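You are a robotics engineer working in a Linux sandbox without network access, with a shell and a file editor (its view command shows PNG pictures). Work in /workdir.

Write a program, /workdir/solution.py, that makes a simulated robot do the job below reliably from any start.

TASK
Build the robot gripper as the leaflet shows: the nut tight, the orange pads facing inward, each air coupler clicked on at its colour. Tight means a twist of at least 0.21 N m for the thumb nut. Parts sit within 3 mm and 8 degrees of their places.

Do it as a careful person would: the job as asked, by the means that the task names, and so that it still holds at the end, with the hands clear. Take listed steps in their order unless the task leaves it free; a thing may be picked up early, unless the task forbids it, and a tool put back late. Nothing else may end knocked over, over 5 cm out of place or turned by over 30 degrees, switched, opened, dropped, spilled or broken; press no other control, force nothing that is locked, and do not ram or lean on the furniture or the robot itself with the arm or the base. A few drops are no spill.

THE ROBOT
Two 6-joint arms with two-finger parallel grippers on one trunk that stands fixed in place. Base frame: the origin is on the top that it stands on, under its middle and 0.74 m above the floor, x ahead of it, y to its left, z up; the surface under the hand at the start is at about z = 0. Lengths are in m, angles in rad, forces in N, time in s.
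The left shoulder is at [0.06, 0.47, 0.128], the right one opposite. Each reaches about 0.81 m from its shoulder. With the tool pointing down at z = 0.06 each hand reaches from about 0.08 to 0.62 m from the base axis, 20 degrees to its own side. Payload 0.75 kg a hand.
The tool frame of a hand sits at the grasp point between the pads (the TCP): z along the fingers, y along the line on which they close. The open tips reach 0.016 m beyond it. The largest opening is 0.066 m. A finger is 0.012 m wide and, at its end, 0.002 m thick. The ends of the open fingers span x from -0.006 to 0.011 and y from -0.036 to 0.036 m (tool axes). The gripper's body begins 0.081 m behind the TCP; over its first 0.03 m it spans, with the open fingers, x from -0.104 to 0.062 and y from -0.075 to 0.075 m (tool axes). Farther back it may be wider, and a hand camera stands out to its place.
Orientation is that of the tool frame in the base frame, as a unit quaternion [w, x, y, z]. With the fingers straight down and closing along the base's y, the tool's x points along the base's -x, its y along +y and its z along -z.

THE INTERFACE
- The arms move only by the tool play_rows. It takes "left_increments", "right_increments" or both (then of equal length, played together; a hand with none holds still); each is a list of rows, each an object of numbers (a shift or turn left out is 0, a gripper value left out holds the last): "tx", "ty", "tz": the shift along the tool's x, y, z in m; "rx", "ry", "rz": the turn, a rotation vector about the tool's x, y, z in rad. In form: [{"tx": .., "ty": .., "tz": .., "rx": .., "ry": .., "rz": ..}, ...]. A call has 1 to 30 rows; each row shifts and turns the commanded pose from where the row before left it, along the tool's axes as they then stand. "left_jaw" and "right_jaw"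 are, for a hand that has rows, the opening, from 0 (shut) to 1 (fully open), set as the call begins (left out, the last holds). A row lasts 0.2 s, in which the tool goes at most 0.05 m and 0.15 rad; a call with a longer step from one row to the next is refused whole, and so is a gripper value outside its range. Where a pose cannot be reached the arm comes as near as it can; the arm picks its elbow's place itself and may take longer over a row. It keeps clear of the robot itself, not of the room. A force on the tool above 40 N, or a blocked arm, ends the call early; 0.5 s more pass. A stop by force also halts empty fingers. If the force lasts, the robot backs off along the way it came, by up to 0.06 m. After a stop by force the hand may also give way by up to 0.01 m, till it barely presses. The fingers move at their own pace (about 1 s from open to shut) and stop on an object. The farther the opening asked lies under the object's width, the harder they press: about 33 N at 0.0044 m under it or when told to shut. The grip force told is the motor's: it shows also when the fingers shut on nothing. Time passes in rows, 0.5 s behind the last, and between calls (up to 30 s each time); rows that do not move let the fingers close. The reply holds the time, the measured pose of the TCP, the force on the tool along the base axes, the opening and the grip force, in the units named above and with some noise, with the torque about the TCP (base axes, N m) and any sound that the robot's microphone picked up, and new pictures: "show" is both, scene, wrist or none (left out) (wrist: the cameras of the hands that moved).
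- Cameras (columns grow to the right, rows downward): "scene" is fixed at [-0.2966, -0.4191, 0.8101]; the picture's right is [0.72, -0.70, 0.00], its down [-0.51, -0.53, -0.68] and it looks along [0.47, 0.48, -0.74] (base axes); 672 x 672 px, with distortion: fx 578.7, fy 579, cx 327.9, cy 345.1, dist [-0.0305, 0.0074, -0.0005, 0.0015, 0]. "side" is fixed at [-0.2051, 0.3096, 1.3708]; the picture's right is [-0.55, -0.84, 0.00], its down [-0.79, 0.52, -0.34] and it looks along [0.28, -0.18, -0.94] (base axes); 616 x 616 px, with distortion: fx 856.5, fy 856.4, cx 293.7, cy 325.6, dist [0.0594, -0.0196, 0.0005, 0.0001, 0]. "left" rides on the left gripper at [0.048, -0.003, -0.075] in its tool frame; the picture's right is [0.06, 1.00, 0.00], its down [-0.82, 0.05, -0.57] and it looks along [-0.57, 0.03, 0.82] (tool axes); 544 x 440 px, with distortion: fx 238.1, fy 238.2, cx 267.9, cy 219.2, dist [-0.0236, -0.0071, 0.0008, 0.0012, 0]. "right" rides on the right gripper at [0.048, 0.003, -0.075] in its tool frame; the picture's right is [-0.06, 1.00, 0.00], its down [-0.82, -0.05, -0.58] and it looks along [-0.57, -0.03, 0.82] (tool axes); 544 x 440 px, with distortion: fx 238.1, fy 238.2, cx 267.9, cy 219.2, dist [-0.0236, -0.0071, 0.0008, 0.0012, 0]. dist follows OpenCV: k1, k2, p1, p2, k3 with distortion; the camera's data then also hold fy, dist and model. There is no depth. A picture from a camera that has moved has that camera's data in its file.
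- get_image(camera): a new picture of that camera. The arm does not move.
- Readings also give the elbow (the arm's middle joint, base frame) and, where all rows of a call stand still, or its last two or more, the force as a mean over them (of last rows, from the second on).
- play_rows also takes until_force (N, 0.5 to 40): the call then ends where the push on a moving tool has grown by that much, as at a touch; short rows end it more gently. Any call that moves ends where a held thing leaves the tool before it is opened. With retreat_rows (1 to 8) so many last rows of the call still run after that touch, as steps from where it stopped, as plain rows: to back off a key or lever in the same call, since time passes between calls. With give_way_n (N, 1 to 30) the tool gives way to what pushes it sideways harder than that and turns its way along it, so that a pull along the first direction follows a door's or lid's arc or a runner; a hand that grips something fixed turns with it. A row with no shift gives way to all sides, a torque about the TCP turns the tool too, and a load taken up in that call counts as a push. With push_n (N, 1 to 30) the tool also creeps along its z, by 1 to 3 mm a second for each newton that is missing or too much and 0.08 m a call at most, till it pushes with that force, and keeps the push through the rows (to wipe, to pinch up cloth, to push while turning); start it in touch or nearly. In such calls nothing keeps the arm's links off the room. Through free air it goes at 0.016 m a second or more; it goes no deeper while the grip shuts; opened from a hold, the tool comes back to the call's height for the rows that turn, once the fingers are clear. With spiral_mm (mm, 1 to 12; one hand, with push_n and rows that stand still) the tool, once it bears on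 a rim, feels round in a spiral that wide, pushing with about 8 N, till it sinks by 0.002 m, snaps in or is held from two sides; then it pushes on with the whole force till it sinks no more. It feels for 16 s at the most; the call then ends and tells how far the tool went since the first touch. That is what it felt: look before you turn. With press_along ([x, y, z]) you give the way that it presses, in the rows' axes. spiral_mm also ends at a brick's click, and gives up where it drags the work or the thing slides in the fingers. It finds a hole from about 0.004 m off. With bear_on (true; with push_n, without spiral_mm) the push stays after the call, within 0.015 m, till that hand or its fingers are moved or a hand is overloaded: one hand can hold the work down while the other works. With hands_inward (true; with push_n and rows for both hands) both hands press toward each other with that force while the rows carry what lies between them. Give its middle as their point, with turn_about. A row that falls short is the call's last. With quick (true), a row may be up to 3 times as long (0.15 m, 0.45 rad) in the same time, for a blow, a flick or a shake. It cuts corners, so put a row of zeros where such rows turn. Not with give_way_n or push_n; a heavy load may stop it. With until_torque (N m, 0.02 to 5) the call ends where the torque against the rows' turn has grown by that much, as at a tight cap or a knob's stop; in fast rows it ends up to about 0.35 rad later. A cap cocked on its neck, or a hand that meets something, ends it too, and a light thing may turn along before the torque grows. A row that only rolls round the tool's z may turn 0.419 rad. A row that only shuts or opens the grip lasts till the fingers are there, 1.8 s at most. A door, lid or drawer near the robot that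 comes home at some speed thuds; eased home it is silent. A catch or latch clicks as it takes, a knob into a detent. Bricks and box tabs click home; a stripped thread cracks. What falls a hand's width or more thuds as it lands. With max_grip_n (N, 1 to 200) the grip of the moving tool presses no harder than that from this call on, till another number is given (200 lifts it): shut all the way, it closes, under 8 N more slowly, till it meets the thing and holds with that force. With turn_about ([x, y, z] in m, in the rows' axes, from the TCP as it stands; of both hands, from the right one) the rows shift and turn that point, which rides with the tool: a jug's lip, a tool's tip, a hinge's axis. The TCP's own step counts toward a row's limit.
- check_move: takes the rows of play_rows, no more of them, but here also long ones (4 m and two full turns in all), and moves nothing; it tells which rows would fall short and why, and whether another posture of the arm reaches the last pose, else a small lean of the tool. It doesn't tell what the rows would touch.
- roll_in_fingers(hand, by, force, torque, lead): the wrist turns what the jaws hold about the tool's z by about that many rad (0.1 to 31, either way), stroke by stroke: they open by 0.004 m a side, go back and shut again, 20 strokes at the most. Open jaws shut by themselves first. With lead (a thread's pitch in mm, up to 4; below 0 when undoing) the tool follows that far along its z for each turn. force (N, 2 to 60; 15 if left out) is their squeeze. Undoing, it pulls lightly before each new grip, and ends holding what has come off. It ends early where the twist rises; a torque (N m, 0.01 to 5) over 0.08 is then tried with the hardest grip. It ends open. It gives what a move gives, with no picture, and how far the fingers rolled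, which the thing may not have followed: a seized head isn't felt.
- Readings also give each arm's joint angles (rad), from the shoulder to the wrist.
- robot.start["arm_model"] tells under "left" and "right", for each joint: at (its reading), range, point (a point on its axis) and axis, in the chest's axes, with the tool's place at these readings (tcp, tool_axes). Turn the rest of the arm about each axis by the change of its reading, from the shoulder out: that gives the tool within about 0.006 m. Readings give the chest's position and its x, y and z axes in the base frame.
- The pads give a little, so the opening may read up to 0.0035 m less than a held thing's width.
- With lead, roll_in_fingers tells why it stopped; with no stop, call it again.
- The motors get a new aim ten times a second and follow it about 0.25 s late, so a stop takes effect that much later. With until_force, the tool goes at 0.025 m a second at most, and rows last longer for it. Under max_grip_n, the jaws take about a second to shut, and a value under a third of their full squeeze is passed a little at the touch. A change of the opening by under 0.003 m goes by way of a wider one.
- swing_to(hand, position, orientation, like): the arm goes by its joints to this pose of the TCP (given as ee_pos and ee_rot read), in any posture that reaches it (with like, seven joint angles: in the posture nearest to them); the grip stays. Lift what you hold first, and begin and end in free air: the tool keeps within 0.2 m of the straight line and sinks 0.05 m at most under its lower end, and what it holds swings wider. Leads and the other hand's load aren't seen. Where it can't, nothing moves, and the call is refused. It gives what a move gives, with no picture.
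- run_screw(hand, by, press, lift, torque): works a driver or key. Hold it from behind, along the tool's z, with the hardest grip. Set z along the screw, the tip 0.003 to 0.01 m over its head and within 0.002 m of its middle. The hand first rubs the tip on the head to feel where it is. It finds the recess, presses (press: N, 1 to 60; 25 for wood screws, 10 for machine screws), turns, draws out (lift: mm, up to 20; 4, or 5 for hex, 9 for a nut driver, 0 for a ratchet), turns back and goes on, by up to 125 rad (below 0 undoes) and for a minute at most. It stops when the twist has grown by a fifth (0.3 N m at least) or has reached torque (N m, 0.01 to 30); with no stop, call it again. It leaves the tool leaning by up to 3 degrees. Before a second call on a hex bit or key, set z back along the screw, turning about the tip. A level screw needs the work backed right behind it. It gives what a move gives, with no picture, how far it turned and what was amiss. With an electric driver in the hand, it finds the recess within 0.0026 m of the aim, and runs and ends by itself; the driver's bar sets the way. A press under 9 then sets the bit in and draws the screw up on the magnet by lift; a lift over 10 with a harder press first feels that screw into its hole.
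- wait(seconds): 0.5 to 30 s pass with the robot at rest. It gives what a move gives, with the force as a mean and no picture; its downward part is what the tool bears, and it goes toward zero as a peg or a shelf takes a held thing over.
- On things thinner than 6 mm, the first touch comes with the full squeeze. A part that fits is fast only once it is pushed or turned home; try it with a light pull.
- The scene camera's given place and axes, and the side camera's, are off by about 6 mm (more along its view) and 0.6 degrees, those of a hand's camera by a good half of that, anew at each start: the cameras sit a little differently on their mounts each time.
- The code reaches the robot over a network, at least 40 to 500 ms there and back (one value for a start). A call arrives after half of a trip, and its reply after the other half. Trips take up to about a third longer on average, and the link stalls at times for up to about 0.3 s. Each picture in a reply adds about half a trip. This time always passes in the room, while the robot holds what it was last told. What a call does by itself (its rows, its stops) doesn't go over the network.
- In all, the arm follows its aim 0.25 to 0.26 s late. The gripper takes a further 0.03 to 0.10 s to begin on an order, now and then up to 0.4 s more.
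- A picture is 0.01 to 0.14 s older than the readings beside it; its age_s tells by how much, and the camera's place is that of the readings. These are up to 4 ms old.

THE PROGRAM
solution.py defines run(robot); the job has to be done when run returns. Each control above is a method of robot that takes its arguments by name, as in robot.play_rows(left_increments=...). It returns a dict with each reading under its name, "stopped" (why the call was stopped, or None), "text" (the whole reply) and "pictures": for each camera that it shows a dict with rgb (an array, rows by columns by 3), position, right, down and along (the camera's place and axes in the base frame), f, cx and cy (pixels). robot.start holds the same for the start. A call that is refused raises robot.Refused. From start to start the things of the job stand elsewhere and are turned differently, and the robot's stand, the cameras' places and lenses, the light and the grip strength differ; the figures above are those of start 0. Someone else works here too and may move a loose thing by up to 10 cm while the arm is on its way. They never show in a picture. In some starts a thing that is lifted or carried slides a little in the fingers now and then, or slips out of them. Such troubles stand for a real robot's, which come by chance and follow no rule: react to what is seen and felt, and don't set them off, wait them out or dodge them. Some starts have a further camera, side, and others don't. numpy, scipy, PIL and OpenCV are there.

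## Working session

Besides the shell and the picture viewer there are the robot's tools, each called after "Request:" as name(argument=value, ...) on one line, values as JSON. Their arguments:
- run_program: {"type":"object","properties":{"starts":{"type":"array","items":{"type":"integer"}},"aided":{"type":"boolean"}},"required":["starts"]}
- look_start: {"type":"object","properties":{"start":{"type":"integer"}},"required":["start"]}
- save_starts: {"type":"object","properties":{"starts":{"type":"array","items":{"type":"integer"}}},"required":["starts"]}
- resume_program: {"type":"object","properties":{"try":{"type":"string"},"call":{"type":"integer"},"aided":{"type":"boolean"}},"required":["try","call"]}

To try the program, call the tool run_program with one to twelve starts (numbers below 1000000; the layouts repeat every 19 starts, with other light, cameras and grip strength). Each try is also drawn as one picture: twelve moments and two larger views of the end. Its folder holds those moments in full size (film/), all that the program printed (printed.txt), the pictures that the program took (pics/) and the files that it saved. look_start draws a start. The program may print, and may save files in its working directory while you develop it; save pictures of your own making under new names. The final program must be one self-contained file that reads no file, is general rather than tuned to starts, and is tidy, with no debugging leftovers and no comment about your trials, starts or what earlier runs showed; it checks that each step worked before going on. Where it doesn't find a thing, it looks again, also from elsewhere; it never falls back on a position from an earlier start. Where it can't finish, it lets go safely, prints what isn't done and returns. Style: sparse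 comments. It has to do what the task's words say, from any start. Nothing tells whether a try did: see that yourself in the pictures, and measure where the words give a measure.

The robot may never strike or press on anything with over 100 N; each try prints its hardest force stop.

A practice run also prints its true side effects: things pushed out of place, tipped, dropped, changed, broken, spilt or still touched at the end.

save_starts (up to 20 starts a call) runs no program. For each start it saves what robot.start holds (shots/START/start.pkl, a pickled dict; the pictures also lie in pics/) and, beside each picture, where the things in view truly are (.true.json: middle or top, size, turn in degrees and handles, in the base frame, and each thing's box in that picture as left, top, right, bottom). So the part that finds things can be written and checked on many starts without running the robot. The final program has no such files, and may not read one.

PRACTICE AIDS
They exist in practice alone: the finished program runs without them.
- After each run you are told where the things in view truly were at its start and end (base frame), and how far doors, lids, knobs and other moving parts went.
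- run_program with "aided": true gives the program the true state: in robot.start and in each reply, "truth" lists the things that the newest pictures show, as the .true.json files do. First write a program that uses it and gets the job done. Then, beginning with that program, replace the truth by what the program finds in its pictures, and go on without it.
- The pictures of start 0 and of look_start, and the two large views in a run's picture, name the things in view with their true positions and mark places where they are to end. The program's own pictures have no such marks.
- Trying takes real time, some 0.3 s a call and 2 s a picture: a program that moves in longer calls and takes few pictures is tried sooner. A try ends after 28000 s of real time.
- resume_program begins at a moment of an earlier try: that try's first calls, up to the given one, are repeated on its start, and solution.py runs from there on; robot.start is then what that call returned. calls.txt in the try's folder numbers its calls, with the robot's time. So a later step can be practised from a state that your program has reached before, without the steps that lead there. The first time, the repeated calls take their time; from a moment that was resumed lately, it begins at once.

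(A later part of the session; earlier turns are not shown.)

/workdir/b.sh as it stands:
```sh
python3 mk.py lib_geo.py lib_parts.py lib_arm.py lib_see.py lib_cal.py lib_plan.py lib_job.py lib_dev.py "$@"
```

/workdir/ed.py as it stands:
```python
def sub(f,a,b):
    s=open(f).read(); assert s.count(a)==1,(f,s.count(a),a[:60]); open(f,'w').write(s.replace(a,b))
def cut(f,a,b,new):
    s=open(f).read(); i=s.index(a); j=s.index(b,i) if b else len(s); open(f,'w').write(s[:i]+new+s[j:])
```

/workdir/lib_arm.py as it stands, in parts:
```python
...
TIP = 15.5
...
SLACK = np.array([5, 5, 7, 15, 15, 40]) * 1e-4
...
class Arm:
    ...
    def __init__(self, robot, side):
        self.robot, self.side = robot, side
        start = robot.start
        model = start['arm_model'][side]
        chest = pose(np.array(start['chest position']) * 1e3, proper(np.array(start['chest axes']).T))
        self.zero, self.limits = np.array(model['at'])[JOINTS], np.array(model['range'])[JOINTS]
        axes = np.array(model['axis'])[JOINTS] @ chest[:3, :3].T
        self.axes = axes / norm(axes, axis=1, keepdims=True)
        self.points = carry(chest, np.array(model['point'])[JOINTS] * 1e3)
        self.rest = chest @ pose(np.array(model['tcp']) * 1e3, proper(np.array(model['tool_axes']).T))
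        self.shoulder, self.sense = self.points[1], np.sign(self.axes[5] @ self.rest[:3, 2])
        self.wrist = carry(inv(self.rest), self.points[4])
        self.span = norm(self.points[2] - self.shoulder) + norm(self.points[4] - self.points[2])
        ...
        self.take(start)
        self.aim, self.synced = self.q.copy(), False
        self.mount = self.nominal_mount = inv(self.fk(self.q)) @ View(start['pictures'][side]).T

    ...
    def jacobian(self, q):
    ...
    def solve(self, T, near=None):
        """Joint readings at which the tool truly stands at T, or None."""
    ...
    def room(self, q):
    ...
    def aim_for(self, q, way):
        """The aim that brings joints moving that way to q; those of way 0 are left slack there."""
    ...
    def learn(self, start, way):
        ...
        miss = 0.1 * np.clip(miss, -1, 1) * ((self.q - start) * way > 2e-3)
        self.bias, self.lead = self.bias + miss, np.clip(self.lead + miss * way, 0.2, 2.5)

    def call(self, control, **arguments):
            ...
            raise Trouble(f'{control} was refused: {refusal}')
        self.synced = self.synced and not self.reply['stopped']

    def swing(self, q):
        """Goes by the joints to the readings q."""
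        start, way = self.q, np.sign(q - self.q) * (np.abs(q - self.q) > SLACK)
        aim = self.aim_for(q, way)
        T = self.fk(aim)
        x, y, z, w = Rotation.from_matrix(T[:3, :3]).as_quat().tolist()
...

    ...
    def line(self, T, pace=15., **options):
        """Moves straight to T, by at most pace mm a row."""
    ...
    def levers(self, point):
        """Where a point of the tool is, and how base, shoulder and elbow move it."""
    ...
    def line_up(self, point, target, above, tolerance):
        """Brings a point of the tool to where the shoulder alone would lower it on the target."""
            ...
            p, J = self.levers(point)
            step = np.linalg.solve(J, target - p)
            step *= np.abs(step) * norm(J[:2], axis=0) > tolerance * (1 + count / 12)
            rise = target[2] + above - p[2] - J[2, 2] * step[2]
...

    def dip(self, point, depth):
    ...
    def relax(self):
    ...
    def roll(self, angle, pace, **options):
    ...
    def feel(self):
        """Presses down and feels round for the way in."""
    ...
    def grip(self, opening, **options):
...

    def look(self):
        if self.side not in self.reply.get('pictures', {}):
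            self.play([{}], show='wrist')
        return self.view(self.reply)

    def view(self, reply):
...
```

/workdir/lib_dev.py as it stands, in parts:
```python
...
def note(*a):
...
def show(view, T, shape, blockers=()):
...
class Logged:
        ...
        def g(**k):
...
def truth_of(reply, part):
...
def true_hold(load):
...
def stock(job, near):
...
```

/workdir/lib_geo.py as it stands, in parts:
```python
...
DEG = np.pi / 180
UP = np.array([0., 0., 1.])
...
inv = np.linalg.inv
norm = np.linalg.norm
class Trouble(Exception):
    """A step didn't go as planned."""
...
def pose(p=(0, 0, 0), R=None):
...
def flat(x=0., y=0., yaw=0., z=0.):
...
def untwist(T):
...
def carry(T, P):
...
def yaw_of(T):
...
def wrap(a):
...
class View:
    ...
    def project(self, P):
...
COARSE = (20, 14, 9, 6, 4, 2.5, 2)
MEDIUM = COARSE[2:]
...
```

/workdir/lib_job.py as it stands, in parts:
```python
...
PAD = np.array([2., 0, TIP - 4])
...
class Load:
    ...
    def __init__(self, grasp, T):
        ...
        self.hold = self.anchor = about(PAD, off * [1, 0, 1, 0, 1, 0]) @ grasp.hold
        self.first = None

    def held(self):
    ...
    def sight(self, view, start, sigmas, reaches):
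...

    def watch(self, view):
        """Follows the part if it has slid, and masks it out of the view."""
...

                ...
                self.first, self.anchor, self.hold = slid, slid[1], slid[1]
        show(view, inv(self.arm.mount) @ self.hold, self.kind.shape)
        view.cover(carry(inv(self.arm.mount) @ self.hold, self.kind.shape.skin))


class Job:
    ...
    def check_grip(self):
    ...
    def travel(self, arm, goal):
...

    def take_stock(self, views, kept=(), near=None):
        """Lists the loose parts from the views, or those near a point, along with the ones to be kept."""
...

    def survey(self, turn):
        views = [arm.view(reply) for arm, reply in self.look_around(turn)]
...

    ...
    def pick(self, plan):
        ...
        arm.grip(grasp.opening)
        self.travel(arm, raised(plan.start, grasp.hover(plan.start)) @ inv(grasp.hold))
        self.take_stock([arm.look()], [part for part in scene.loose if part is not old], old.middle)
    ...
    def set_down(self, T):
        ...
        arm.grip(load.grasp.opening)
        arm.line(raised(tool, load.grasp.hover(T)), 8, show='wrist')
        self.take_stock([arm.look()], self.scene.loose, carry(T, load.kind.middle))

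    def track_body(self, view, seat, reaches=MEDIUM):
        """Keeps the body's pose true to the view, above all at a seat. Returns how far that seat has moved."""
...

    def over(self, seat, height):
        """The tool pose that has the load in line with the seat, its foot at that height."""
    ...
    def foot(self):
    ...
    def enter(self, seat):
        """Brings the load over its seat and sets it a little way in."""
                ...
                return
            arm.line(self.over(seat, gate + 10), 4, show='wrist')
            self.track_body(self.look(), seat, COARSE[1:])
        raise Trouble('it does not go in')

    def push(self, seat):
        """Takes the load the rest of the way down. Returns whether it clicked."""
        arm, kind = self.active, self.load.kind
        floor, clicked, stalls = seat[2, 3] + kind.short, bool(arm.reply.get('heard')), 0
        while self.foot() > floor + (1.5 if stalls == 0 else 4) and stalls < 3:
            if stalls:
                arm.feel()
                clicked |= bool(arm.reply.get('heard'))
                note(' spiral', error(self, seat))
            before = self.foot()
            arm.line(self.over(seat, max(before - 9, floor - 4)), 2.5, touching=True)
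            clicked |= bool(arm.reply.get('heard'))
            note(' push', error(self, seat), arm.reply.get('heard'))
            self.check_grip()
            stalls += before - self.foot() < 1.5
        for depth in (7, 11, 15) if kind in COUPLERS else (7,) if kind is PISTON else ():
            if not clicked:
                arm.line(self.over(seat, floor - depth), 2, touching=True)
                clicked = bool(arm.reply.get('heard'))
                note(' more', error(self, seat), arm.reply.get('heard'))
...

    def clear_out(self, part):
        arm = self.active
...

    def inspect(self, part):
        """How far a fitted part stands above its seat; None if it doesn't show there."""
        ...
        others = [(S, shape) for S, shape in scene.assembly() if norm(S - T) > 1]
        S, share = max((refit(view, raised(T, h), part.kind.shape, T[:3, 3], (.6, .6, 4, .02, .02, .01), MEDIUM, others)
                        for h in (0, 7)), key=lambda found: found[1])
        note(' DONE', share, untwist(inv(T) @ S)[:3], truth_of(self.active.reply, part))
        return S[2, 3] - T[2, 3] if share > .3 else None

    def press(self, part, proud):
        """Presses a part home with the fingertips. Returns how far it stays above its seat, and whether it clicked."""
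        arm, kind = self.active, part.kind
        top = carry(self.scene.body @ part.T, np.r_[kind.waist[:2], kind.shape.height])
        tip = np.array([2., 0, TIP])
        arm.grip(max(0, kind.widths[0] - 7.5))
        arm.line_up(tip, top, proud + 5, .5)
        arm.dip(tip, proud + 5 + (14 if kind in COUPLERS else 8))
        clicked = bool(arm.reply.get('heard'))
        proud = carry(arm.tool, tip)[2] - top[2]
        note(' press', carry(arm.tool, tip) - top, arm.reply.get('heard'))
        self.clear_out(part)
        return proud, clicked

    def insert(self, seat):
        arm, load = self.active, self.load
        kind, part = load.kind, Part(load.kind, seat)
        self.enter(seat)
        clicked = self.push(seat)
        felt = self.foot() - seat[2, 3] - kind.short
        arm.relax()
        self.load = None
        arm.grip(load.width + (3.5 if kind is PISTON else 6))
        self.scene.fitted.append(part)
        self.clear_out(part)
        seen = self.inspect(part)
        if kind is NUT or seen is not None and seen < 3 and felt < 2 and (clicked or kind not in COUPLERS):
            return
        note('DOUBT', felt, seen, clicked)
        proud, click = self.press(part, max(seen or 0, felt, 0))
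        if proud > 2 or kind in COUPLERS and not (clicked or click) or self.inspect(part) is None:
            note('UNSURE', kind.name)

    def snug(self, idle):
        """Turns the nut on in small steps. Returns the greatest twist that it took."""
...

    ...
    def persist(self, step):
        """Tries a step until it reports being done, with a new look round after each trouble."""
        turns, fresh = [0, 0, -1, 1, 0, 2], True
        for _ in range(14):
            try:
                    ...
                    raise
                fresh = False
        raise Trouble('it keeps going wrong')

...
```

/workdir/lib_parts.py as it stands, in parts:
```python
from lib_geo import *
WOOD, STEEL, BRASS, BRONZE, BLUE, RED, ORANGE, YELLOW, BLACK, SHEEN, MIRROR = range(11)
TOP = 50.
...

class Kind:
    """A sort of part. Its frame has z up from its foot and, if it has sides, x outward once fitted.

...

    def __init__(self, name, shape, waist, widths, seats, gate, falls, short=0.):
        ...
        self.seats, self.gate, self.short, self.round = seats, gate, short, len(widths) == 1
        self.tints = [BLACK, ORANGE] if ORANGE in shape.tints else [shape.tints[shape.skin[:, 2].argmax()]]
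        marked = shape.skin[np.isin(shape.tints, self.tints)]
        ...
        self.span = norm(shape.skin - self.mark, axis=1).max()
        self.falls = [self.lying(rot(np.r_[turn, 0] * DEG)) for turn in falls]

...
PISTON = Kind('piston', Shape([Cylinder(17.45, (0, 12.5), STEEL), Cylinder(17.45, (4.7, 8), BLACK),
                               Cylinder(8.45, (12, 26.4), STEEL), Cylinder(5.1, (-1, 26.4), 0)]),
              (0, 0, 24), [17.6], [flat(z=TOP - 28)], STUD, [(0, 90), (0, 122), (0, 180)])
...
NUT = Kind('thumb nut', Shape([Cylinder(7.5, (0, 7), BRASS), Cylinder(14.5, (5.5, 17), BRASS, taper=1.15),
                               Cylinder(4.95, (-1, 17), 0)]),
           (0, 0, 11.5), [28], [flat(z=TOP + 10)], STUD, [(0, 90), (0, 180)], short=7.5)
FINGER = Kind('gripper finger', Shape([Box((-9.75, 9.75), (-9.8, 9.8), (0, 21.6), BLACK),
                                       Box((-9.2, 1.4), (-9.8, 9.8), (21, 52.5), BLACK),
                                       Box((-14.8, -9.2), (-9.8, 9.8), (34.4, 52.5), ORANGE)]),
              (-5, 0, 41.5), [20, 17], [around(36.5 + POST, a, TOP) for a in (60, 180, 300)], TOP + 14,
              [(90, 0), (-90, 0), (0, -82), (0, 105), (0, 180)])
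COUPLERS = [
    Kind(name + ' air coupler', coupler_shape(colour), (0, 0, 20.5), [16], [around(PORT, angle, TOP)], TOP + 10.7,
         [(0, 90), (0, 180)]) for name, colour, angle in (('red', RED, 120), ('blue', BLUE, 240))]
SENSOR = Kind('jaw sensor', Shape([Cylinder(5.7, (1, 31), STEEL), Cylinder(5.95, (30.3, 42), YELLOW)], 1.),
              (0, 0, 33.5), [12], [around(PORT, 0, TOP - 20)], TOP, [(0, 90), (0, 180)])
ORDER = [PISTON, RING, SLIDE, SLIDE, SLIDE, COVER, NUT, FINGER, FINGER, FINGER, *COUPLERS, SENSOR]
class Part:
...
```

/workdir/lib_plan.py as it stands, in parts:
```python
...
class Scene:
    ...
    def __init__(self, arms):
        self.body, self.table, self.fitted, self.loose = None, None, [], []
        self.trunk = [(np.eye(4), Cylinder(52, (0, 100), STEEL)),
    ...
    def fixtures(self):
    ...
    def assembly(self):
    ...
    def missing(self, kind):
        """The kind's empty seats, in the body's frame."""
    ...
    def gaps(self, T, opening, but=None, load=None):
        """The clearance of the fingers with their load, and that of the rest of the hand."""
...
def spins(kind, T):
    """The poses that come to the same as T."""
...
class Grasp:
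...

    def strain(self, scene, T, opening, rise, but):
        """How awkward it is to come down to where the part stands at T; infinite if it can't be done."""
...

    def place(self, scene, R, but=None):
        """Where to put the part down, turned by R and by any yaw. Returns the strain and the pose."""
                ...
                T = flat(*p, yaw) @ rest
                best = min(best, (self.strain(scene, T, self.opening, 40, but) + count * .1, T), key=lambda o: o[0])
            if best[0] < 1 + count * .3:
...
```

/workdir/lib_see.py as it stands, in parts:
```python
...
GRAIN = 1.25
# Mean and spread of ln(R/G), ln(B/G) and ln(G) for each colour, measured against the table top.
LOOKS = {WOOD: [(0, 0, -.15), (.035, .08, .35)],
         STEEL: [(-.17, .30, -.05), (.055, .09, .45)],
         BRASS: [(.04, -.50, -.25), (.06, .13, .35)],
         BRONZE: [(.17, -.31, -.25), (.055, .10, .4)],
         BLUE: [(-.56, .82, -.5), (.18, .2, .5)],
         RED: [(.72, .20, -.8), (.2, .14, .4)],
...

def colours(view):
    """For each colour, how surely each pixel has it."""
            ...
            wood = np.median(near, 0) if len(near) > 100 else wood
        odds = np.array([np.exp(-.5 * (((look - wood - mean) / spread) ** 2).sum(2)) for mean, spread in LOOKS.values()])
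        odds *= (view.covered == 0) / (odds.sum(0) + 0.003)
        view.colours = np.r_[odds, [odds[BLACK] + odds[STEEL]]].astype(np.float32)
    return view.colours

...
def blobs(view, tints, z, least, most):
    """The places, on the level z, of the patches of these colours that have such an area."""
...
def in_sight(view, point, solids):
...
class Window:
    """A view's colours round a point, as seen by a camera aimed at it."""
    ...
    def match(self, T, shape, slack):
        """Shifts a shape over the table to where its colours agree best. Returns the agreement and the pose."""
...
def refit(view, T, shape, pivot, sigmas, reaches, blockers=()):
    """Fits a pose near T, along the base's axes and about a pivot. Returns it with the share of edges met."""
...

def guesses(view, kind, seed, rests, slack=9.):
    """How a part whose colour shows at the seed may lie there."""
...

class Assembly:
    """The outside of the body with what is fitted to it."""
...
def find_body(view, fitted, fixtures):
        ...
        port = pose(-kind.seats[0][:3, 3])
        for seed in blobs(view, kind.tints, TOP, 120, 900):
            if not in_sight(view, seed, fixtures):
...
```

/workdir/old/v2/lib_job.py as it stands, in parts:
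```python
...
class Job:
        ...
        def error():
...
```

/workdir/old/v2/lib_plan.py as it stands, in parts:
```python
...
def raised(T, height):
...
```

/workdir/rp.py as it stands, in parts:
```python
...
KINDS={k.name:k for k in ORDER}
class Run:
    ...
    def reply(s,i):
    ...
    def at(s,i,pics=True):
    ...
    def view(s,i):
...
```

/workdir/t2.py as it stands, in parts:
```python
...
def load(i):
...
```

```bash
cd /workdir && cat > u10.py <<'E'
from rp import *
for run in sys.argv[1:]:
    R=Run(run); seq=[]; cnt=0
    for i,(n,k,r) in enumerate(R.L):
        rows=k.get('left_increments') or k.get('right_increments') or []
        if len(rows)==2 and 'tx' in rows[0]: seq.append(i)
        else:
            if len(seq)>=12 and cnt<3:
                cnt+=1
                a=R.at(seq[0]-1,False); q0=a.q; J=a.levers(UP*10)[1]
                print(run,seq[0],'levers',norm(J[:2],axis=0).round(),J[2].round(),[x[:60] for x in R.notes if x.startswith('%d '%seq[-1])][:1])
                Q=[];A=[];aim=np.zeros(6)
                for j in seq:
                    b=R.at(j,False); Q.append((b.q-q0)[:3]*1e3); x=R.L[j][1][b.side+'_increments'][0]
                    T,JJ=b.jacobian(b.q); aim=aim+np.linalg.solve(JJ,np.r_[T[:3,:3]@[x['tx'],x['ty'],x['tz']]*1e3,T[:3,:3]@[x['rx'],x['ry'],x['rz']]]); A.append(aim[:3]*1e3)
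                for c in range(3): print('   q%d'%c,' '.join('%d/%.1f'%(round(a_[c]),q[c]) for a_,q in zip(A,Q)))
            seq=[]
E
python3 u10.py 013_start9 013_start18 013_start8
```

```text
013_start9 446 levers [623.  16. 186.] [   0. -621. -367.] ['457  hover [ 0.8  1.5 18.7  0.2 -0.3 -0.2] [-0.7, -0.2, -0.4']
   q0 -1/0.3 6/-0.4 12/3.4 2/3.5 1/2.2 1/1.1 7/0.7 13/1.2 7/1.2 7/1.4 7/1.3 7/1.3
   q1 31/7.7 34/12.7 22/13.7 22/13.4 22/13.7 41/24.9 10/22.6 27/22.3 4/10.5 -1/10.1 -1/9.3 14/8.6
   q2 -7/-7.2 -13/-14.8 -20/-22.0 -16/-21.8 -16/-32.9 -14/-31.2 -20/-30.4 -27/-26.6 -2/-5.3 -3/-5.5 -3/-6.6 -4/-10.9
013_start9 460 levers [622.  16. 184.] [   0. -620. -364.] ['472  hover [ 0.7  1.7 19.7 -0.1  0.  -0.5] [-0.1, -1.2, 0.2]']
   q0 13/5.3 4/5.3 5/5.1 5/4.9 5/4.7 5/5.0 5/4.6 5/4.6 11/4.3 5/4.3 5/4.0 11/3.7 4/3.8
   q1 -12/-11.4 5/-11.1 5/-10.3 23/-9.9 22/-5.4 26/-1.2 -8/-1.1 -5/-2.0 11/-1.7 27/-2.0 11/-2.3 29/-1.7 29/-1.6
   q2 36/26.6 39/32.7 35/22.6 27/21.3 32/20.9 15/17.5 33/17.1 22/15.3 12/10.2 11/12.6 20/12.1 7/6.6 7/6.4
013_start18 203 levers [484.  54. 289.] [  -0. -484. -289.] ['214  hover [-0.4 -1.1 15.7 -1.2  0.4 -0.5] [-0.1, 0.2, -0.3]']
   q0 -4/-0.1 1/0.0 1/-0.3 2/0.1 2/-0.0 2/0.6 3/1.9 4/2.0 5/3.0 5/3.3 6/4.8 6/5.1
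   q1 4/3.5 -9/3.2 -9/3.3 -30/-5.5 -18/-5.7 -18/-5.6 -34/-6.5 -19/-7.9 -37/-9.9 -23/-10.1 -23/-10.1 -23/-10.3
   q2 -17/-0.2 -19/-1.2 -7/-0.4 9/12.2 -5/11.5 5/14.9 8/14.3 8/14.5 21/19.9 14/19.9 14/19.6 14/19.5
013_start18 565 levers [497.  15. 247.] [  -0. -497. -298.] ['576  hover [ 0.5 -1.1 18.3  0.4 -0.9 -0.3] [-0.6, 0.3, -0.1]']
   q0 5/-0.1 5/-0.2 5/0.2 6/0.4 7/0.6 7/0.6 7/0.9 7/1.0 7/1.4 8/1.6 8/1.6 8/1.0
   q1 8/8.4 -3/10.2 -1/10.2 -19/6.1 -6/5.9 -7/5.9 10/10.9 -2/11.4 17/12.8 0/14.2 1/14.1 1/14.3
   q2 -17/0.3 -32/-13.5 -14/0.4 -27/-4.7 -19/-5.4 -9/-4.8 -30/-12.1 -26/-14.1 -41/-14.3 -28/-16.0 -29/-16.2 -30/-17.0
013_start18 697 levers [430.  39. 308.] [   0. -430. -283.] ['708  hover [-0.4  1.9 15.9 -0.2 -1.3  0.5] [0.4, 1.4, 0.1]']
   q0 0/3.2 -2/3.7 3/3.5 3/3.5 3/3.4 3/3.5 3/3.3 4/3.5 4/4.4 5/4.2 5/4.9 6/5.0
   q1 6/8.8 -2/8.9 -2/8.5 -2/8.7 -2/8.3 -3/8.4 12/11.3 0/12.2 15/16.6 5/16.4 5/16.7 5/16.6
   q2 -19/-6.3 -6/-6.3 -5/-5.3 -5/-2.2 -20/-6.2 -24/-9.1 -26/-9.3 -26/-13.1 -30/-14.5 -31/-21.9 -21/-22.4 -20/-21.8
013_start8 323 levers [508.  34. 257.] [  -0. -508. -299.] ['334  hover [-0.4 -0.3 18.6 -0.3 -0.4 -0.4] [0.2, 3.1, -0.4]']
   q0 0/0.1 0/0.3 0/0.7 0/1.0 1/1.1 1/1.3 1/1.7 1/1.3 1/1.8 2/2.1 2/1.9 1/2.3
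   q1 29/3.1 29/4.5 15/4.5 31/8.3 18/8.9 19/8.7 18/7.8 17/7.9 17/8.0 17/7.6 17/8.0 33/10.8
   q2 -13/-0.6 -12/-1.3 -12/-6.4 -15/-8.2 -8/-9.7 -19/-14.5 -4/-3.4 -12/-3.2 -13/-8.0 -8/-7.8 -8/-8.8 -17/-9.5
013_start8 367 levers [511.  49. 267.] [  -0. -511. -296.] []
   q0 4/-0.3 4/0.9 6/0.8 6/1.1 6/1.1 6/1.4 6/1.6 1/1.2 6/1.0 7/1.2 7/1.4 7/2.4 2/2.0
   q1 1/-0.5 0/-0.9 0/-0.4 0/-0.7 -16/-3.4 -3/-4.0 -19/-5.5 -5/-6.3 -6/-6.3 -6/-6.3 -6/-6.6 -6/-6.8 -7/-7.2
   q2 7/6.8 3/8.0 -4/6.5 3/6.7 12/8.1 5/9.8 18/10.9 18/16.2 13/15.9 13/15.3 12/15.0 12/14.4 11/15.0
013_start8 422 levers [511.  53. 268.] [  -0. -511. -294.] []
   q0 5/-0.2 5/0.2 5/0.3 0/0.3 0/0.3 0/0.3 0/0.3 0/0.2 0/-0.0 0/-0.3 0/-1.0 -1/-0.7 -1/-0.8
   q1 0/0.5 1/-0.0 0/-0.2 0/-0.0 0/-0.1 0/-0.1 0/-0.2 0/-0.2 0/-0.7 15/4.5 -12/4.7 -12/3.6 3/3.5
   q2 4/-0.9 5/0.1 6/0.3 5/0.3 6/0.6 5/0.8 5/1.0 5/1.2 5/2.2 -4/3.2 -2/2.2 -3/1.4 -3/-0.2
```

```bash
cd /workdir && mkdir -p old/v3 && cp lib_*.py old/v3/ && grep -h DONE runs/013_*/notes.txt | awk '{print $3}' | sort -n | head -8 | tr '\n' ' '; cat t3.py; python3 - <<'E'
from ed import *
# ---- colours and marks
sub('lib_parts.py',"WOOD, STEEL, BRASS, BRONZE, BLUE, RED, ORANGE, YELLOW, BLACK, SHEEN, MIRROR = range(11)","WOOD, STEEL, BRASS, BRONZE, BLUE, RED, ORANGE, BLACK, SHEEN, MIRROR = range(10)")
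sub('lib_parts.py',"(30.3, 42), YELLOW)","(30.3, 42), BRASS)")
sub('lib_parts.py',"class Kind:\n",'''class Mark:
    """A patch of colour by which a part is spotted."""

    def __init__(self, tints, points):
        self.tints, self.at = tints, points.mean(0)
        self.area = np.sort(np.ptp(points, axis=0))[1:].prod() * 0.8


class Kind:
''')
cut('lib_parts.py',"        self.tints = [BLACK, ORANGE] if","        self.falls =",'''        top = ORANGE if ORANGE in shape.tints else shape.tints[shape.skin[:, 2].argmax()]
        self.marks = [Mark([top], shape.skin[shape.tints == top])]
        self.marks += [Mark([SHEEN, ORANGE], shape.skin)] * int(top == ORANGE)
        self.middle = shape.skin.mean(0)
''')
cut('lib_see.py',"LOOKS = {","def colours",'''LOOKS = [(WOOD, (0, 0, -.15), (.035, .08, .35)),
         (STEEL, (-.17, .30, -.05), (.055, .09, .45)),
         (BRASS, (.04, -.50, -.25), (.06, .13, .35)),
         (BRASS, (.02, -1.0, .05), (.08, .27, .25)),
         (BRONZE, (.17, -.31, -.25), (.055, .10, .4)),
         (BLUE, (-.56, .82, -.5), (.18, .2, .5)),
         (RED, (.72, .20, -.8), (.2, .14, .4)),
         (ORANGE, (.50, -.42, -.5), (.12, .22, .4)),
         (BLACK, (-.13, .28, -1.5), (.14, .24, .42))]


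''')
cut('lib_see.py',"        odds = np.array([np.exp","    return view.colours",'''        odds = np.zeros((MIRROR,) + g.shape, np.float32)
        for colour, mean, spread in LOOKS:
            odds[colour] += np.exp(-.5 * (((look - wood - mean) / spread) ** 2).sum(2))
        odds *= (view.covered == 0) / (odds.sum(0) + 0.003)
        odds[SHEEN] = odds[BLACK] + odds[STEEL]
        view.colours = odds
''')
sub('lib_see.py',"blobs(view, kind.tints, TOP, 120, 900)","blobs(view, kind.marks[0].tints, TOP, 120, 900)")
cut('lib_see.py',"def guesses(","class Assembly",'''def rated(view, window, kind, T):
    """The part fitted near T, scored by its edges and colours."""
    still = kind.round and abs(T[2, 2]) > .99
    for reaches in ((6, 4), (4, 2.5, 2)):
        T, share = refit(view, T, kind.shape, carry(T, kind.middle), (2, 2, .3, .002, .002, .002 if still else .2), reaches)
    return Part(kind, T, share + window.match(T, kind.shape, GRAIN)[0] - (0 if T[2, 2] > .95 else .1))


def guesses(view, kind, mark, seed, rests):
    """How a part whose mark shows at the seed may lie there."""
    window, eye = Window(view, seed, norm(kind.shape.skin - mark.at, axis=1).max() + 21), view.T[:3, 3]
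    for rest in rests:
        tries = []
        for yaw in np.arange(0, 360, 360 if kind.round and abs(rest[2, 2]) > .99 else 15) * DEG:
            T = flat(yaw=yaw) @ rest
            at = carry(T, mark.at)
            shift = eye + (seed - eye) * (eye[2] - at[2]) / (eye[2] - seed[2]) - at
            tries.append(window.match(pose(shift) @ T, kind.shape, 9))
        scores = np.array([score for score, _ in tries])
        peaks = (scores >= np.roll(scores, 1)) & (scores >= np.roll(scores, -1)) & (scores > max(.3, scores.max() - .2))
        for i in [i for i in np.argsort(-scores) if peaks[i]][:3]:
            yield rated(view, window, kind, tries[i][1])


def spot(view, kind, wanted, toppled):
    """The best guess for each patch of the part's colour at a wanted place."""
    for mark in kind.marks:
        for seed in filter(wanted, blobs(view, mark.tints, mark.at[2], 0.2 * mark.area, 2.5 * mark.area)):
            found = list(guesses(view, kind, mark, seed, [np.eye(4)] + (kind.falls if toppled else [])))
            if found:
                yield max(found, key=lambda part: part.score)


def find_again(view, part):
    """The part near where it is thought to lie, with some credit for that."""
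    window = Window(view, part.middle, 70)
    again = rated(view, window, part.kind, window.match(part.T, part.kind.shape, 9)[1])
    again.score += .2
    return again


''')
E
cat > u4.py <<'E'
from rp import *
import time
res={}; t0=time.time()
for f in sys.argv[1:]:
  for run,i,kind,t,pic,T,cov in pickle.load(open(f,'rb')):
    v=View(pic); v.T=T; v.covered=cov; k=KINDS[kind]; c=np.array(t['centre'])*1e3
    if t['tilt']>5: continue
    G=[g for m in k.marks for seed in blobs(v,m.tints,m.at[2],.2*m.area,2.5*m.area) if norm(seed[:2]-c[:2])<25 for g in guesses(v,k,m,seed,[np.eye(4)]+k.falls)]
    def right(g): return g.upright and norm(g.middle[:2]-c[:2])<12 and (k.round or abs(wrap(yaw_of(g.T)-t['yaw']*DEG))<.35)
    a=max([g.score for g in G if right(g)],default=0); b=max([g.score for g in G if not right(g) and g.upright],default=0); d=max([g.score for g in G if not g.upright],default=0)
    S=flat(*c[:2],t['yaw']*DEG+.03)@flat(2.5 if k is FINGER else 0); e=find_again(v,Part(k,S)); 
    f=find_again(v,Part(k,pose((25,-25,0))@S)).score
    res.setdefault(kind,[]).append((a,a-b,a-d,e.score*right(e),-f))
    if a<1.3 or a-max(b,d)<.05 or e.score<1.3: print(run,i,kind,'%.2f %.2f %.2f again %.2f'%(a,b,d,e.score),right(e))
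for k,v in res.items(): print(k,len(v),np.percentile(v,[0,50],axis=0).T.round(2).tolist())
print(time.time()-t0)
E
sh b.sh; python3 u4.py hov_013.pkl
```

```text
0.52 0.53 0.53 0.54 0.55 0.56 0.56 0.57 from rp import *
import time,rp
for run in sys.argv[1:]:
    R=Run(run); job=Job(R.robot); idx=[int(n.split()[0]) for n in R.notes if ' SURVEY ' in n]
    B=[true_pose(t) for t in R.L[0][2]['truth'] if 'body' in t['name']][0]
    t0=time.process_time()
    A={a.side:a for a in job.arms}
    views=[A[R.side(i)].view(R.reply(i)) for i in idx]
    job.scene.table=Table(views); t1=time.process_time()
    fs=[find_body(v,[],job.scene.fixtures()) for v in views]; t2=time.process_time()
    print(run,'uncal',' '.join('%.2f(%d,%d)'%(s,norm(carry(T,UP*TOP)[:2]-B[:2,3]),wrap(yaw_of(T)-yaw_of(B))/DEG) for T,s in sorted(fs,key=lambda f:-f[1]) if s>.25))
    Calibration(job.arms,np.eye(4)).adopt(R.z)
    views=[A[R.side(i)].view(R.reply(i)) for i in idx]; job.scene.table=Table(views); job.locate_body(views); t3=time.process_time()
    job.take_stock(views); t4=time.process_time()
    err=[]
    for p in job.scene.loose:
        t=near_truth(R.L[0][2],p.middle,p.kind.name); err.append(norm(np.array(t['centre'][:2])*1e3-p.middle[:2]) if t else -1)
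    print('   ',len(job.scene.loose),'minscore %.2f'%min(p.score for p in job.scene.loose),'up',all(p.upright for p in job.scene.loose),np.round(err).astype(int),rp._NOTES[-1].split()[3],'times %.0f %.0f %.0f'%(t1-t0,t2-t1,t4-t3),flush=True)
013_start15 450 jaw slide 1.58 1.45 1.62 again 1.77 True
013_start15 490 jaw slide 1.53 1.41 1.60 again 1.72 True
piston 14 [[1.44, 1.58], [1.44, 1.58], [0.29, 0.37], [1.64, 1.79], [-0.56, -0.46]]
bronze ring 15 [[1.33, 1.6], [1.33, 1.6], [0.77, 0.9], [1.53, 1.8], [-0.49, -0.43]]
jaw slide 55 [[1.4, 1.65], [0.05, 0.19], [-0.08, 0.26], [1.61, 1.85], [-1.15, -0.3]]
round cover 12 [[1.75, 1.79], [1.75, 1.79], [1.75, 1.79], [1.95, 1.98], [-0.77, -0.7]]
thumb nut 11 [[1.37, 1.54], [1.37, 1.54], [0.21, 0.31], [1.56, 1.74], [-0.45, -0.26]]
gripper finger 34 [[1.49, 1.67], [0.71, 1.67], [0.32, 0.82], [1.69, 1.86], [-0.89, -0.25]]
red air coupler 11 [[1.45, 1.54], [1.45, 1.54], [0.64, 0.75], [1.66, 1.74], [-0.27, -0.24]]
blue air coupler 11 [[1.32, 1.6], [1.32, 1.6], [0.49, 0.74], [1.51, 1.78], [-0.26, -0.23]]
jaw sensor 19 [[1.43, 1.62], [1.43, 1.62], [0.84, 1.13], [1.62, 1.82], [-0.28, -0.23]]
144.88346338272095
```

```bash
cd /workdir && python3 - <<'E'
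from ed import *
# ---- arm
sub('lib_arm.py',"self.bias, self.lead = self.bias + miss, np.clip(self.lead + miss * way, 0.2, 2.5)","self.bias, self.lead = np.clip(self.bias + miss, -.6, .6), np.clip(self.lead + miss * way, .4, 1.8)")
sub('lib_arm.py','''        """Goes by the joints to the readings q."""
        start, way = self.q, np.sign(q - self.q) * (np.abs(q - self.q) > SLACK)
        aim = self.aim_for(q, way)
''','''        """Goes by the joints to the readings q. A shoulder that overshoots ends no lower than that."""
        start, way = self.q, np.sign(q - self.q) * (np.abs(q - self.q) > SLACK)
        aim = self.aim_for(q, np.r_[way[0], -way.any().astype(int), way[2:]])
''')
sub('lib_arm.py',"""            step = np.linalg.solve(J, target - p)
""","""            if count > 2 and norm((target - p)[:2]) > 8:
                raise Trouble('the hand is held back')
            step = np.linalg.solve(J, target - p)
""")
sub('lib_arm.py',"""        self.synced = self.synced and not self.reply['stopped']

    def swing""","""        self.synced = self.synced and not self.reply['stopped']
        self.clicked |= 'click' in (self.reply.get('heard') or '')

    def swing""")
sub('lib_arm.py',"self.aim, self.synced = self.q.copy(), False","self.aim, self.synced, self.clicked = self.q.copy(), False, False")
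# ---- plan
sub('lib_plan.py',"self.body, self.table, self.fitted, self.loose = None, None, [], []","self.body, self.table, self.fitted, self.loose, self.mishaps = None, None, [], [], []")
cut('lib_plan.py',"    def strain(self","    def place(self",'''    def strain(self, scene, tool, above, opening, but):
        """How awkward it is to bring the tool down from above; infinite if it can't be done."""
        arm = self.arm
        stretch = max(arm.stretch(tool), arm.stretch(above))
        q = arm.solve(tool) if stretch < 0.99 else None
        if q is None or arm.room(q) < 0.1:
            return np.inf
        tips, housing = np.min([scene.gaps(T, opening, but) for T in (tool, (tool + above) / 2, above)], 0)
        if tips < -1 or housing < 4:
            return np.inf
        mishaps = sum(norm(tool[:3, :3] - T[:3, :3]) < .6 and norm(tool[:2, 3] - T[:2, 3]) < 60 for T in scene.mishaps)
        return (max(0, stretch - .93) * 25 + max(0, .35 - arm.room(q)) * 6 + mishaps * 1.5
                + max(0, 3 - tips) * .8 + max(0, 8 - tips) * .1 + max(0, 25 - housing) * .1)

    def poised(self, T):
        """The tool pose with the fingertips a little above the part at T."""
        top = carry(T, self.kind.shape.corners[:, 0])[:, 2].max()
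        return raised(T, top + 12.5 - carry(T, self.kind.waist)[2]) @ inv(self.hold)

    def hover(self, T):
        """The tool pose from which the part at T is first looked at."""
        tool = self.poised(T)
        return tool @ pose(UP * -max(20, 80 - carry(tool, UP * TIP)[2]))

    def pick_strain(self, scene, part, T):
        return self.strain(scene, T @ inv(self.hold), self.hover(T), self.opening + 4, part)

    def seat_strain(self, scene, seat, but=None):
        tool = raised(scene.body @ seat, self.kind.short) @ inv(self.hold)
        return self.strain(scene, tool, raised(tool, scene.top() + 14 - seat[2, 3] - self.kind.short), self.width + 4, but)

''')
sub('lib_plan.py',"""                best = min(best, (self.strain(scene, T, self.opening, 40, but) + count * .1, T), key=lambda o: o[0])""",
"""                strain = self.strain(scene, T @ inv(self.hold), self.hover(T), self.opening, but)
                best = min(best, (strain + count * .1, T), key=lambda o: o[0])""")
# ---- job
cut('lib_job.py',"    def watch(self","        show(view, inv",'''    def watch(self, view, jolted):
        """Follows the part if it has slid, and masks it out of the view."""
        def pixels(T):
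            return view.project(carry(inv(self.arm.mount) @ T, self.kind.shape.corners[:, 0]))

        share, self.hold = self.sight(view, np.zeros(6), (1.2, .4, 1, .005, .012, .01), MEDIUM[1:])
        self.first = self.hold if self.first is None else self.first
        self.best = max(self.best, share)
        moved = norm(pixels(self.hold) - pixels(self.first), axis=1).mean()
        note('  held', share, 'px', moved, true_hold(self), self.arm.opening)
        if jolted or moved > 1.5 or share < .75 * self.best:
            found, hold = max((self.sight(view, [0, 0, dz, 0, ry, 0], (1.5, .4, 2.5, .005, .08, .01), MEDIUM)
                               for dz, ry in ((0, 0), (3, 0), (0, .12), (0, -.12))), key=lambda found: found[0])
            note('  slid?', found, (untwist(pose(-PAD) @ hold @ inv(self.anchor) @ pose(PAD)) * [1, 1, 1, 57.3, 57.3, 57.3]))
            if found > share + .05:
                self.first = self.anchor = self.hold = hold
''')
sub('lib_job.py',"        self.first = None\n","        self.first, self.best = None, 0.\n")
sub('lib_job.py',"""    def look(self):
        view = self.active.look()
        self.check_grip()
        if self.load:
            self.load.watch(view)""","""    def look(self, jolted=False):
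        view = self.active.look()
        self.check_grip()
        if self.load:
            self.load.watch(view, jolted)""")
sub('lib_job.py',"""            arm.line(self.over(seat, gate + 10), 4, show='wrist')
            self.track_body(self.look(), seat, COARSE[1:])""","""            arm.line(self.over(seat, gate + 10), 4, show='wrist')
            self.track_body(self.look(jolted=True), seat, COARSE[1:])""")
cut('lib_job.py',"    def take_stock(","    def survey(",'''    def take_stock(self, views, near=None):
        """Lists the loose parts from the views: all of them, or those round a part that was known before."""
        scene = self.scene
        known = [] if near is None else [find_again(view, near) for view in views]
        kept = [] if near is None else [part for part in scene.loose if part is not near]
        for toppled in (False, True):
            found = [part for view in views for kind in dict.fromkeys(ORDER) if scene.missing(kind)
                     for part in spot(view, kind, lambda seed: (near is None or norm(seed - near.middle) < 70)
                                      and in_sight(view, seed, scene.assembly() + scene.fixtures()), toppled)]
            scene.loose = []
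            for part in sorted(found + known, key=lambda part: -part.score) + kept:
                if (part.score > 1.1 and sum(other.kind is part.kind for other in scene.loose) < len(scene.missing(part.kind))
                        and all(norm(part.middle - other.middle) > 14 for other in scene.loose)):
                    scene.loose.append(part)
            if sum(part.score > 1.45 for part in scene.loose) == len(ORDER) - len(scene.fitted):
                break
        note('STOCK', len(views), toppled, stock(self, near and near.middle))

''')
cut('lib_job.py',"        self.travel(arm, raised(plan.start","        still = kind.round",'''        self.travel(arm, grasp.hover(plan.start))
        self.take_stock([arm.look()], old)
        near = [part for part in scene.loose if part.kind is kind and norm(part.middle - old.middle) < 70]
        if not near:
            raise Trouble('it is no longer there')
        part = min(near, key=lambda part: norm(part.middle - old.middle))
        T = min(spins(kind, part.T), key=lambda T: norm(T[:3, :3] - plan.start[:3, :3]))
        if (norm(part.middle - old.middle) > 15 or norm(T[:3, :3] - plan.start[:3, :3]) > .5
                or grasp.pick_strain(scene, part, T) == np.inf):
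            return False
        arm.line(grasp.poised(T), 8, show='wrist')
''')
cut('lib_job.py',"        arm.line(raised(tool, load.grasp.hover(T))","    def track_body",'''        arm.line(load.grasp.poised(T), 8)
        arm.line(load.grasp.hover(T), 8, show='wrist')
        self.take_stock([arm.look()], Part(load.kind, T))

''')
cut('lib_job.py',"    def push(self","    def clear_out",'''    def push(self, seat):
        """Takes the load the rest of the way down."""
        arm, kind = self.active, self.load.kind
        floor, stalls = seat[2, 3] + kind.short, 0
        while self.foot() > floor + (1.5 if stalls == 0 else 4) and stalls < 3:
            if stalls:
                arm.feel()
                note(' spiral', error(self, seat))
            before = self.foot()
            arm.line(self.over(seat, max(before - 9, floor - 4)), 2.5, touching=True)
            note(' push', error(self, seat), arm.reply.get('heard'))
            self.check_grip()
            stalls += before - self.foot() < 1.5
        for depth in (7, 11, 15) if kind in COUPLERS else (7,) if kind is PISTON else ():
            if not arm.clicked:
                arm.line(self.over(seat, floor - depth), 2, touching=True)
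                note(' more', error(self, seat), arm.reply.get('heard'))

''')
cut('lib_job.py',"        S, share = max((refit(view, raised(T, h)","    def snug",'''        S, share = max((refit(view, raised(T, h), part.kind.shape, T[:3, 3], (.6, .6, 4, .02, .02, .01), MEDIUM, others)
                        for h in (0, 7)), key=lambda found: found[1] - .015 * abs(found[0][2, 3] - T[2, 3]))
        note(' DONE', share, untwist(inv(T) @ S)[:3], truth_of(self.active.reply, part))
        return S[2, 3] - T[2, 3] if share > .3 else None

    def press(self, part, proud):
        """Presses a part home with the fingertips. Returns how far it stays above its seat."""
        arm, kind = self.active, part.kind
        top = carry(self.scene.body @ part.T, np.r_[kind.waist[:2], kind.shape.height])
        tip = np.array([2., 0, TIP])
        arm.grip(max(0, kind.widths[0] - 7.5))
        arm.line_up(tip, top, proud + 5, .5)
        arm.dip(tip, proud + 5 + (14 if kind in COUPLERS else 8))
        proud = carry(arm.tool, tip)[2] - top[2]
        note(' press', carry(arm.tool, tip) - top, arm.reply.get('heard'))
        self.clear_out(part)
        return proud

    def insert(self, seat):
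        arm, load = self.active, self.load
        kind, part = load.kind, Part(load.kind, seat)
        arm.clicked = False
        self.enter(seat)
        self.push(seat)
        felt = self.foot() - seat[2, 3] - kind.short
        arm.relax()
        self.load = None
        arm.grip(load.width + (3.5 if kind is PISTON else 6))
        self.scene.fitted.append(part)
        self.clear_out(part)
        seen = self.inspect(part)
        if kind is NUT or seen is not None and seen < 3 and felt < 2 and (arm.clicked or kind not in COUPLERS):
            return
        note('DOUBT', felt, seen, arm.clicked)
        proud = self.press(part, max(seen or 0, felt, 0))
        if abs(proud) > 3.5 or kind in COUPLERS and not arm.clicked:
            note('UNSURE', kind.name)

''')
sub('lib_job.py',"""        turns, fresh = [0, 0, -1, 1, 0, 2], True
""","""        turns, fresh, self.scene.mishaps = [0, 0, -1, 1, 0, 2], True, []
""")
sub('lib_job.py',"""                    raise
                fresh = False""","""                    raise
                self.scene.mishaps += [self.active.tool] if self.active else []
                fresh = False""")
E
grep -h -o "heard.*" /dev/null; python3 - <<'E'
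import pickle,glob,collections
c=collections.Counter()
for d in glob.glob('/workdir/runs/013_start1*'):
    for n,k,r in pickle.load(open(d+'/log.pkl','rb')): c[r.get('heard')]+=1
print(c)
E
cat t2.py; cat x_nut.py
```

```text
Counter({None: 3788, 'snap': 10, 'thud': 2})
import sys,pickle,time,json
exec(open('solution.py').read())
KINDS={k.name:k for k in ORDER}
class FakeTable:
    def __init__(s,c): s.clutter=c
    def room_at(s,p): return min([200]+[-b.depth(carry(inv(T),np.r_[p[:2],5])) for T,b in s.clutter])
def load(i):
    S=pickle.load(open(f'shots/{i}/start.pkl','rb')); th={}
    for c in ('scene','side'):
        try:
            for t in json.load(open(f'shots/{i}/pics/000_{c}.true.json'))['things']: th[(t['name'],tuple(t.get('centre',())))]=t
        except FileNotFoundError: pass
    class R: start=S
    job=Job(R); true=Scene(job.arms); cl=[]
    for t in th.values():
        if 'centre' not in t: continue
        T=true_pose(t)
        if 'body' in t['name']: true.body=T
        elif t['name'] in KINDS: true.loose.append(Part(KINDS[t['name']],T))
        elif 'leaflet' in t['name']: cl.append((T @ flat(yaw=np.pi / 2) @ pose((-105, 0, 0), rot([0, .537, 0])), Box((0, 200), (-212, 212), (0, 310), STEEL)))
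        elif 'size' in t and t['centre'][2] > 0 and t['size'][2] > .03: cl.append((T, Box(np.array([-500, 500]) * t['size'][0], np.array([-500, 500]) * t['size'][1], (0, t['size'][2] * 1e3), STEEL)))
    true.table=FakeTable(cl); return job,true
if __name__=='__main__':
  for i in map(int,sys.argv[1:]):
    job,scene=load(i); worst=[]; t0=time.process_time()
    for arm in job.arms:
        side=np.sign(arm.shoulder[1]); g=[]
        for T in [parked_pose(arm)]+[drawn_in(arm,pose((x,y*side,240),rot([0,-l*DEG,0])@DOWN),0) for x,y,l in LOOKOUTS]+[parked_pose(arm)]:
            for q in route(arm,job.scene,T):
                g.append(min(min(scene.gaps(arm.fk(arm.q+u*(q-arm.q)),66)) for u in np.linspace(0,1,15))); arm.q=q
        worst.append((int(min(g)),int(np.argmin(g))))
    job.scene=scene; out=[]
    for kind in ORDER:
        for _ in range(3):
            try: plan=job.choose(kind)
            except Trouble as t: out.append('NONE(%s)'%t); break
            out.append('%s%.1f%s'%(plan.grasp.arm.side[0],plan.cost,'/%d'%round(plan.grasp.lean/DEG) if plan.grasp.lean else '')+('' if plan.seat is not None else '->(%d,%d)'%tuple(plan.place[:2,3])))
            scene.loose.remove(plan.part)
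            if plan.seat is not None: scene.fitted.append(Part(kind,plan.seat)); break
            scene.loose.append(Part(kind,plan.place))
    print(i,worst,' '.join(out),'%.0fs'%(time.process_time()-t0),flush=True)
def run(robot):
    L=_pk.load(open('/workdir/runs/010_start4/log.pkl','rb'))
    S=dict(L[0][2]); S['pictures']={k:dict(p,rgb=cv2.imdecode(p['rgb'],1)) for k,p in S['pictures'].items()}
    now=robot.start
    robot=Logged(robot); robot.start=S
    try:
        arms=[Arm(robot,h) for h in ('left','right')]
        z=np.array(eval([n for n in open('/workdir/runs/010_start4/notes.txt') if ' CAL ' in n][0].split(' CAL ')[1]))
        Calibration(arms,np.eye(4)).adopt(z)
        arm=arms[0]; arm.take(now); arm.aim=arm.q.copy()
        nut=Part(NUT,None); pad=UP*(TIP-4); target=carry(arm.tool,pad)
        def roll(angle,pace,**o):
            n=int(abs(angle)/pace)+1
            arm.play([{'rz':angle/n}]*n,**o); arm.aim[5]-=angle
        def st(tag):
            r=arm.reply
            note(tag,'q6 %.3f lag %.3f'%(arm.q[5],arm.q[5]-arm.aim[5]),'tq',r['left_torque'],carry(arm.tool,pad)-target,arm.force,arm.opening,r['left_grip_force'],r['stopped'],r.get('heard'),truth_of(r,nut,None))
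        arm.relax()
        for k in range(10):
            arm.grip(36)
            if not arm.synced: arm.swing(arm.q)
            roll(arm.q[5]-2.85,.41)
            arm.line_up(pad,target,0,.4); arm.relax(); st('ready')
            arm.grip(0); st('grip')
            arm.dip(pad,2)
            roll(5.7,.2,until_torque=.12,show='wrist'); st('rolled')
            target[2]-=(2.85-arm.q[5])*1.5/2/np.pi
            if arm.reply['stopped']:
                arm.aim[5]=arm.q[5]
                for j in range(14):
                    roll(.04,.02,show='wrist' if j%2 else 'none'); st('  step')
                break
    except Exception:
        note(_tb.format_exc()); print(_tb.format_exc()[-600:])
    robot.save()
```

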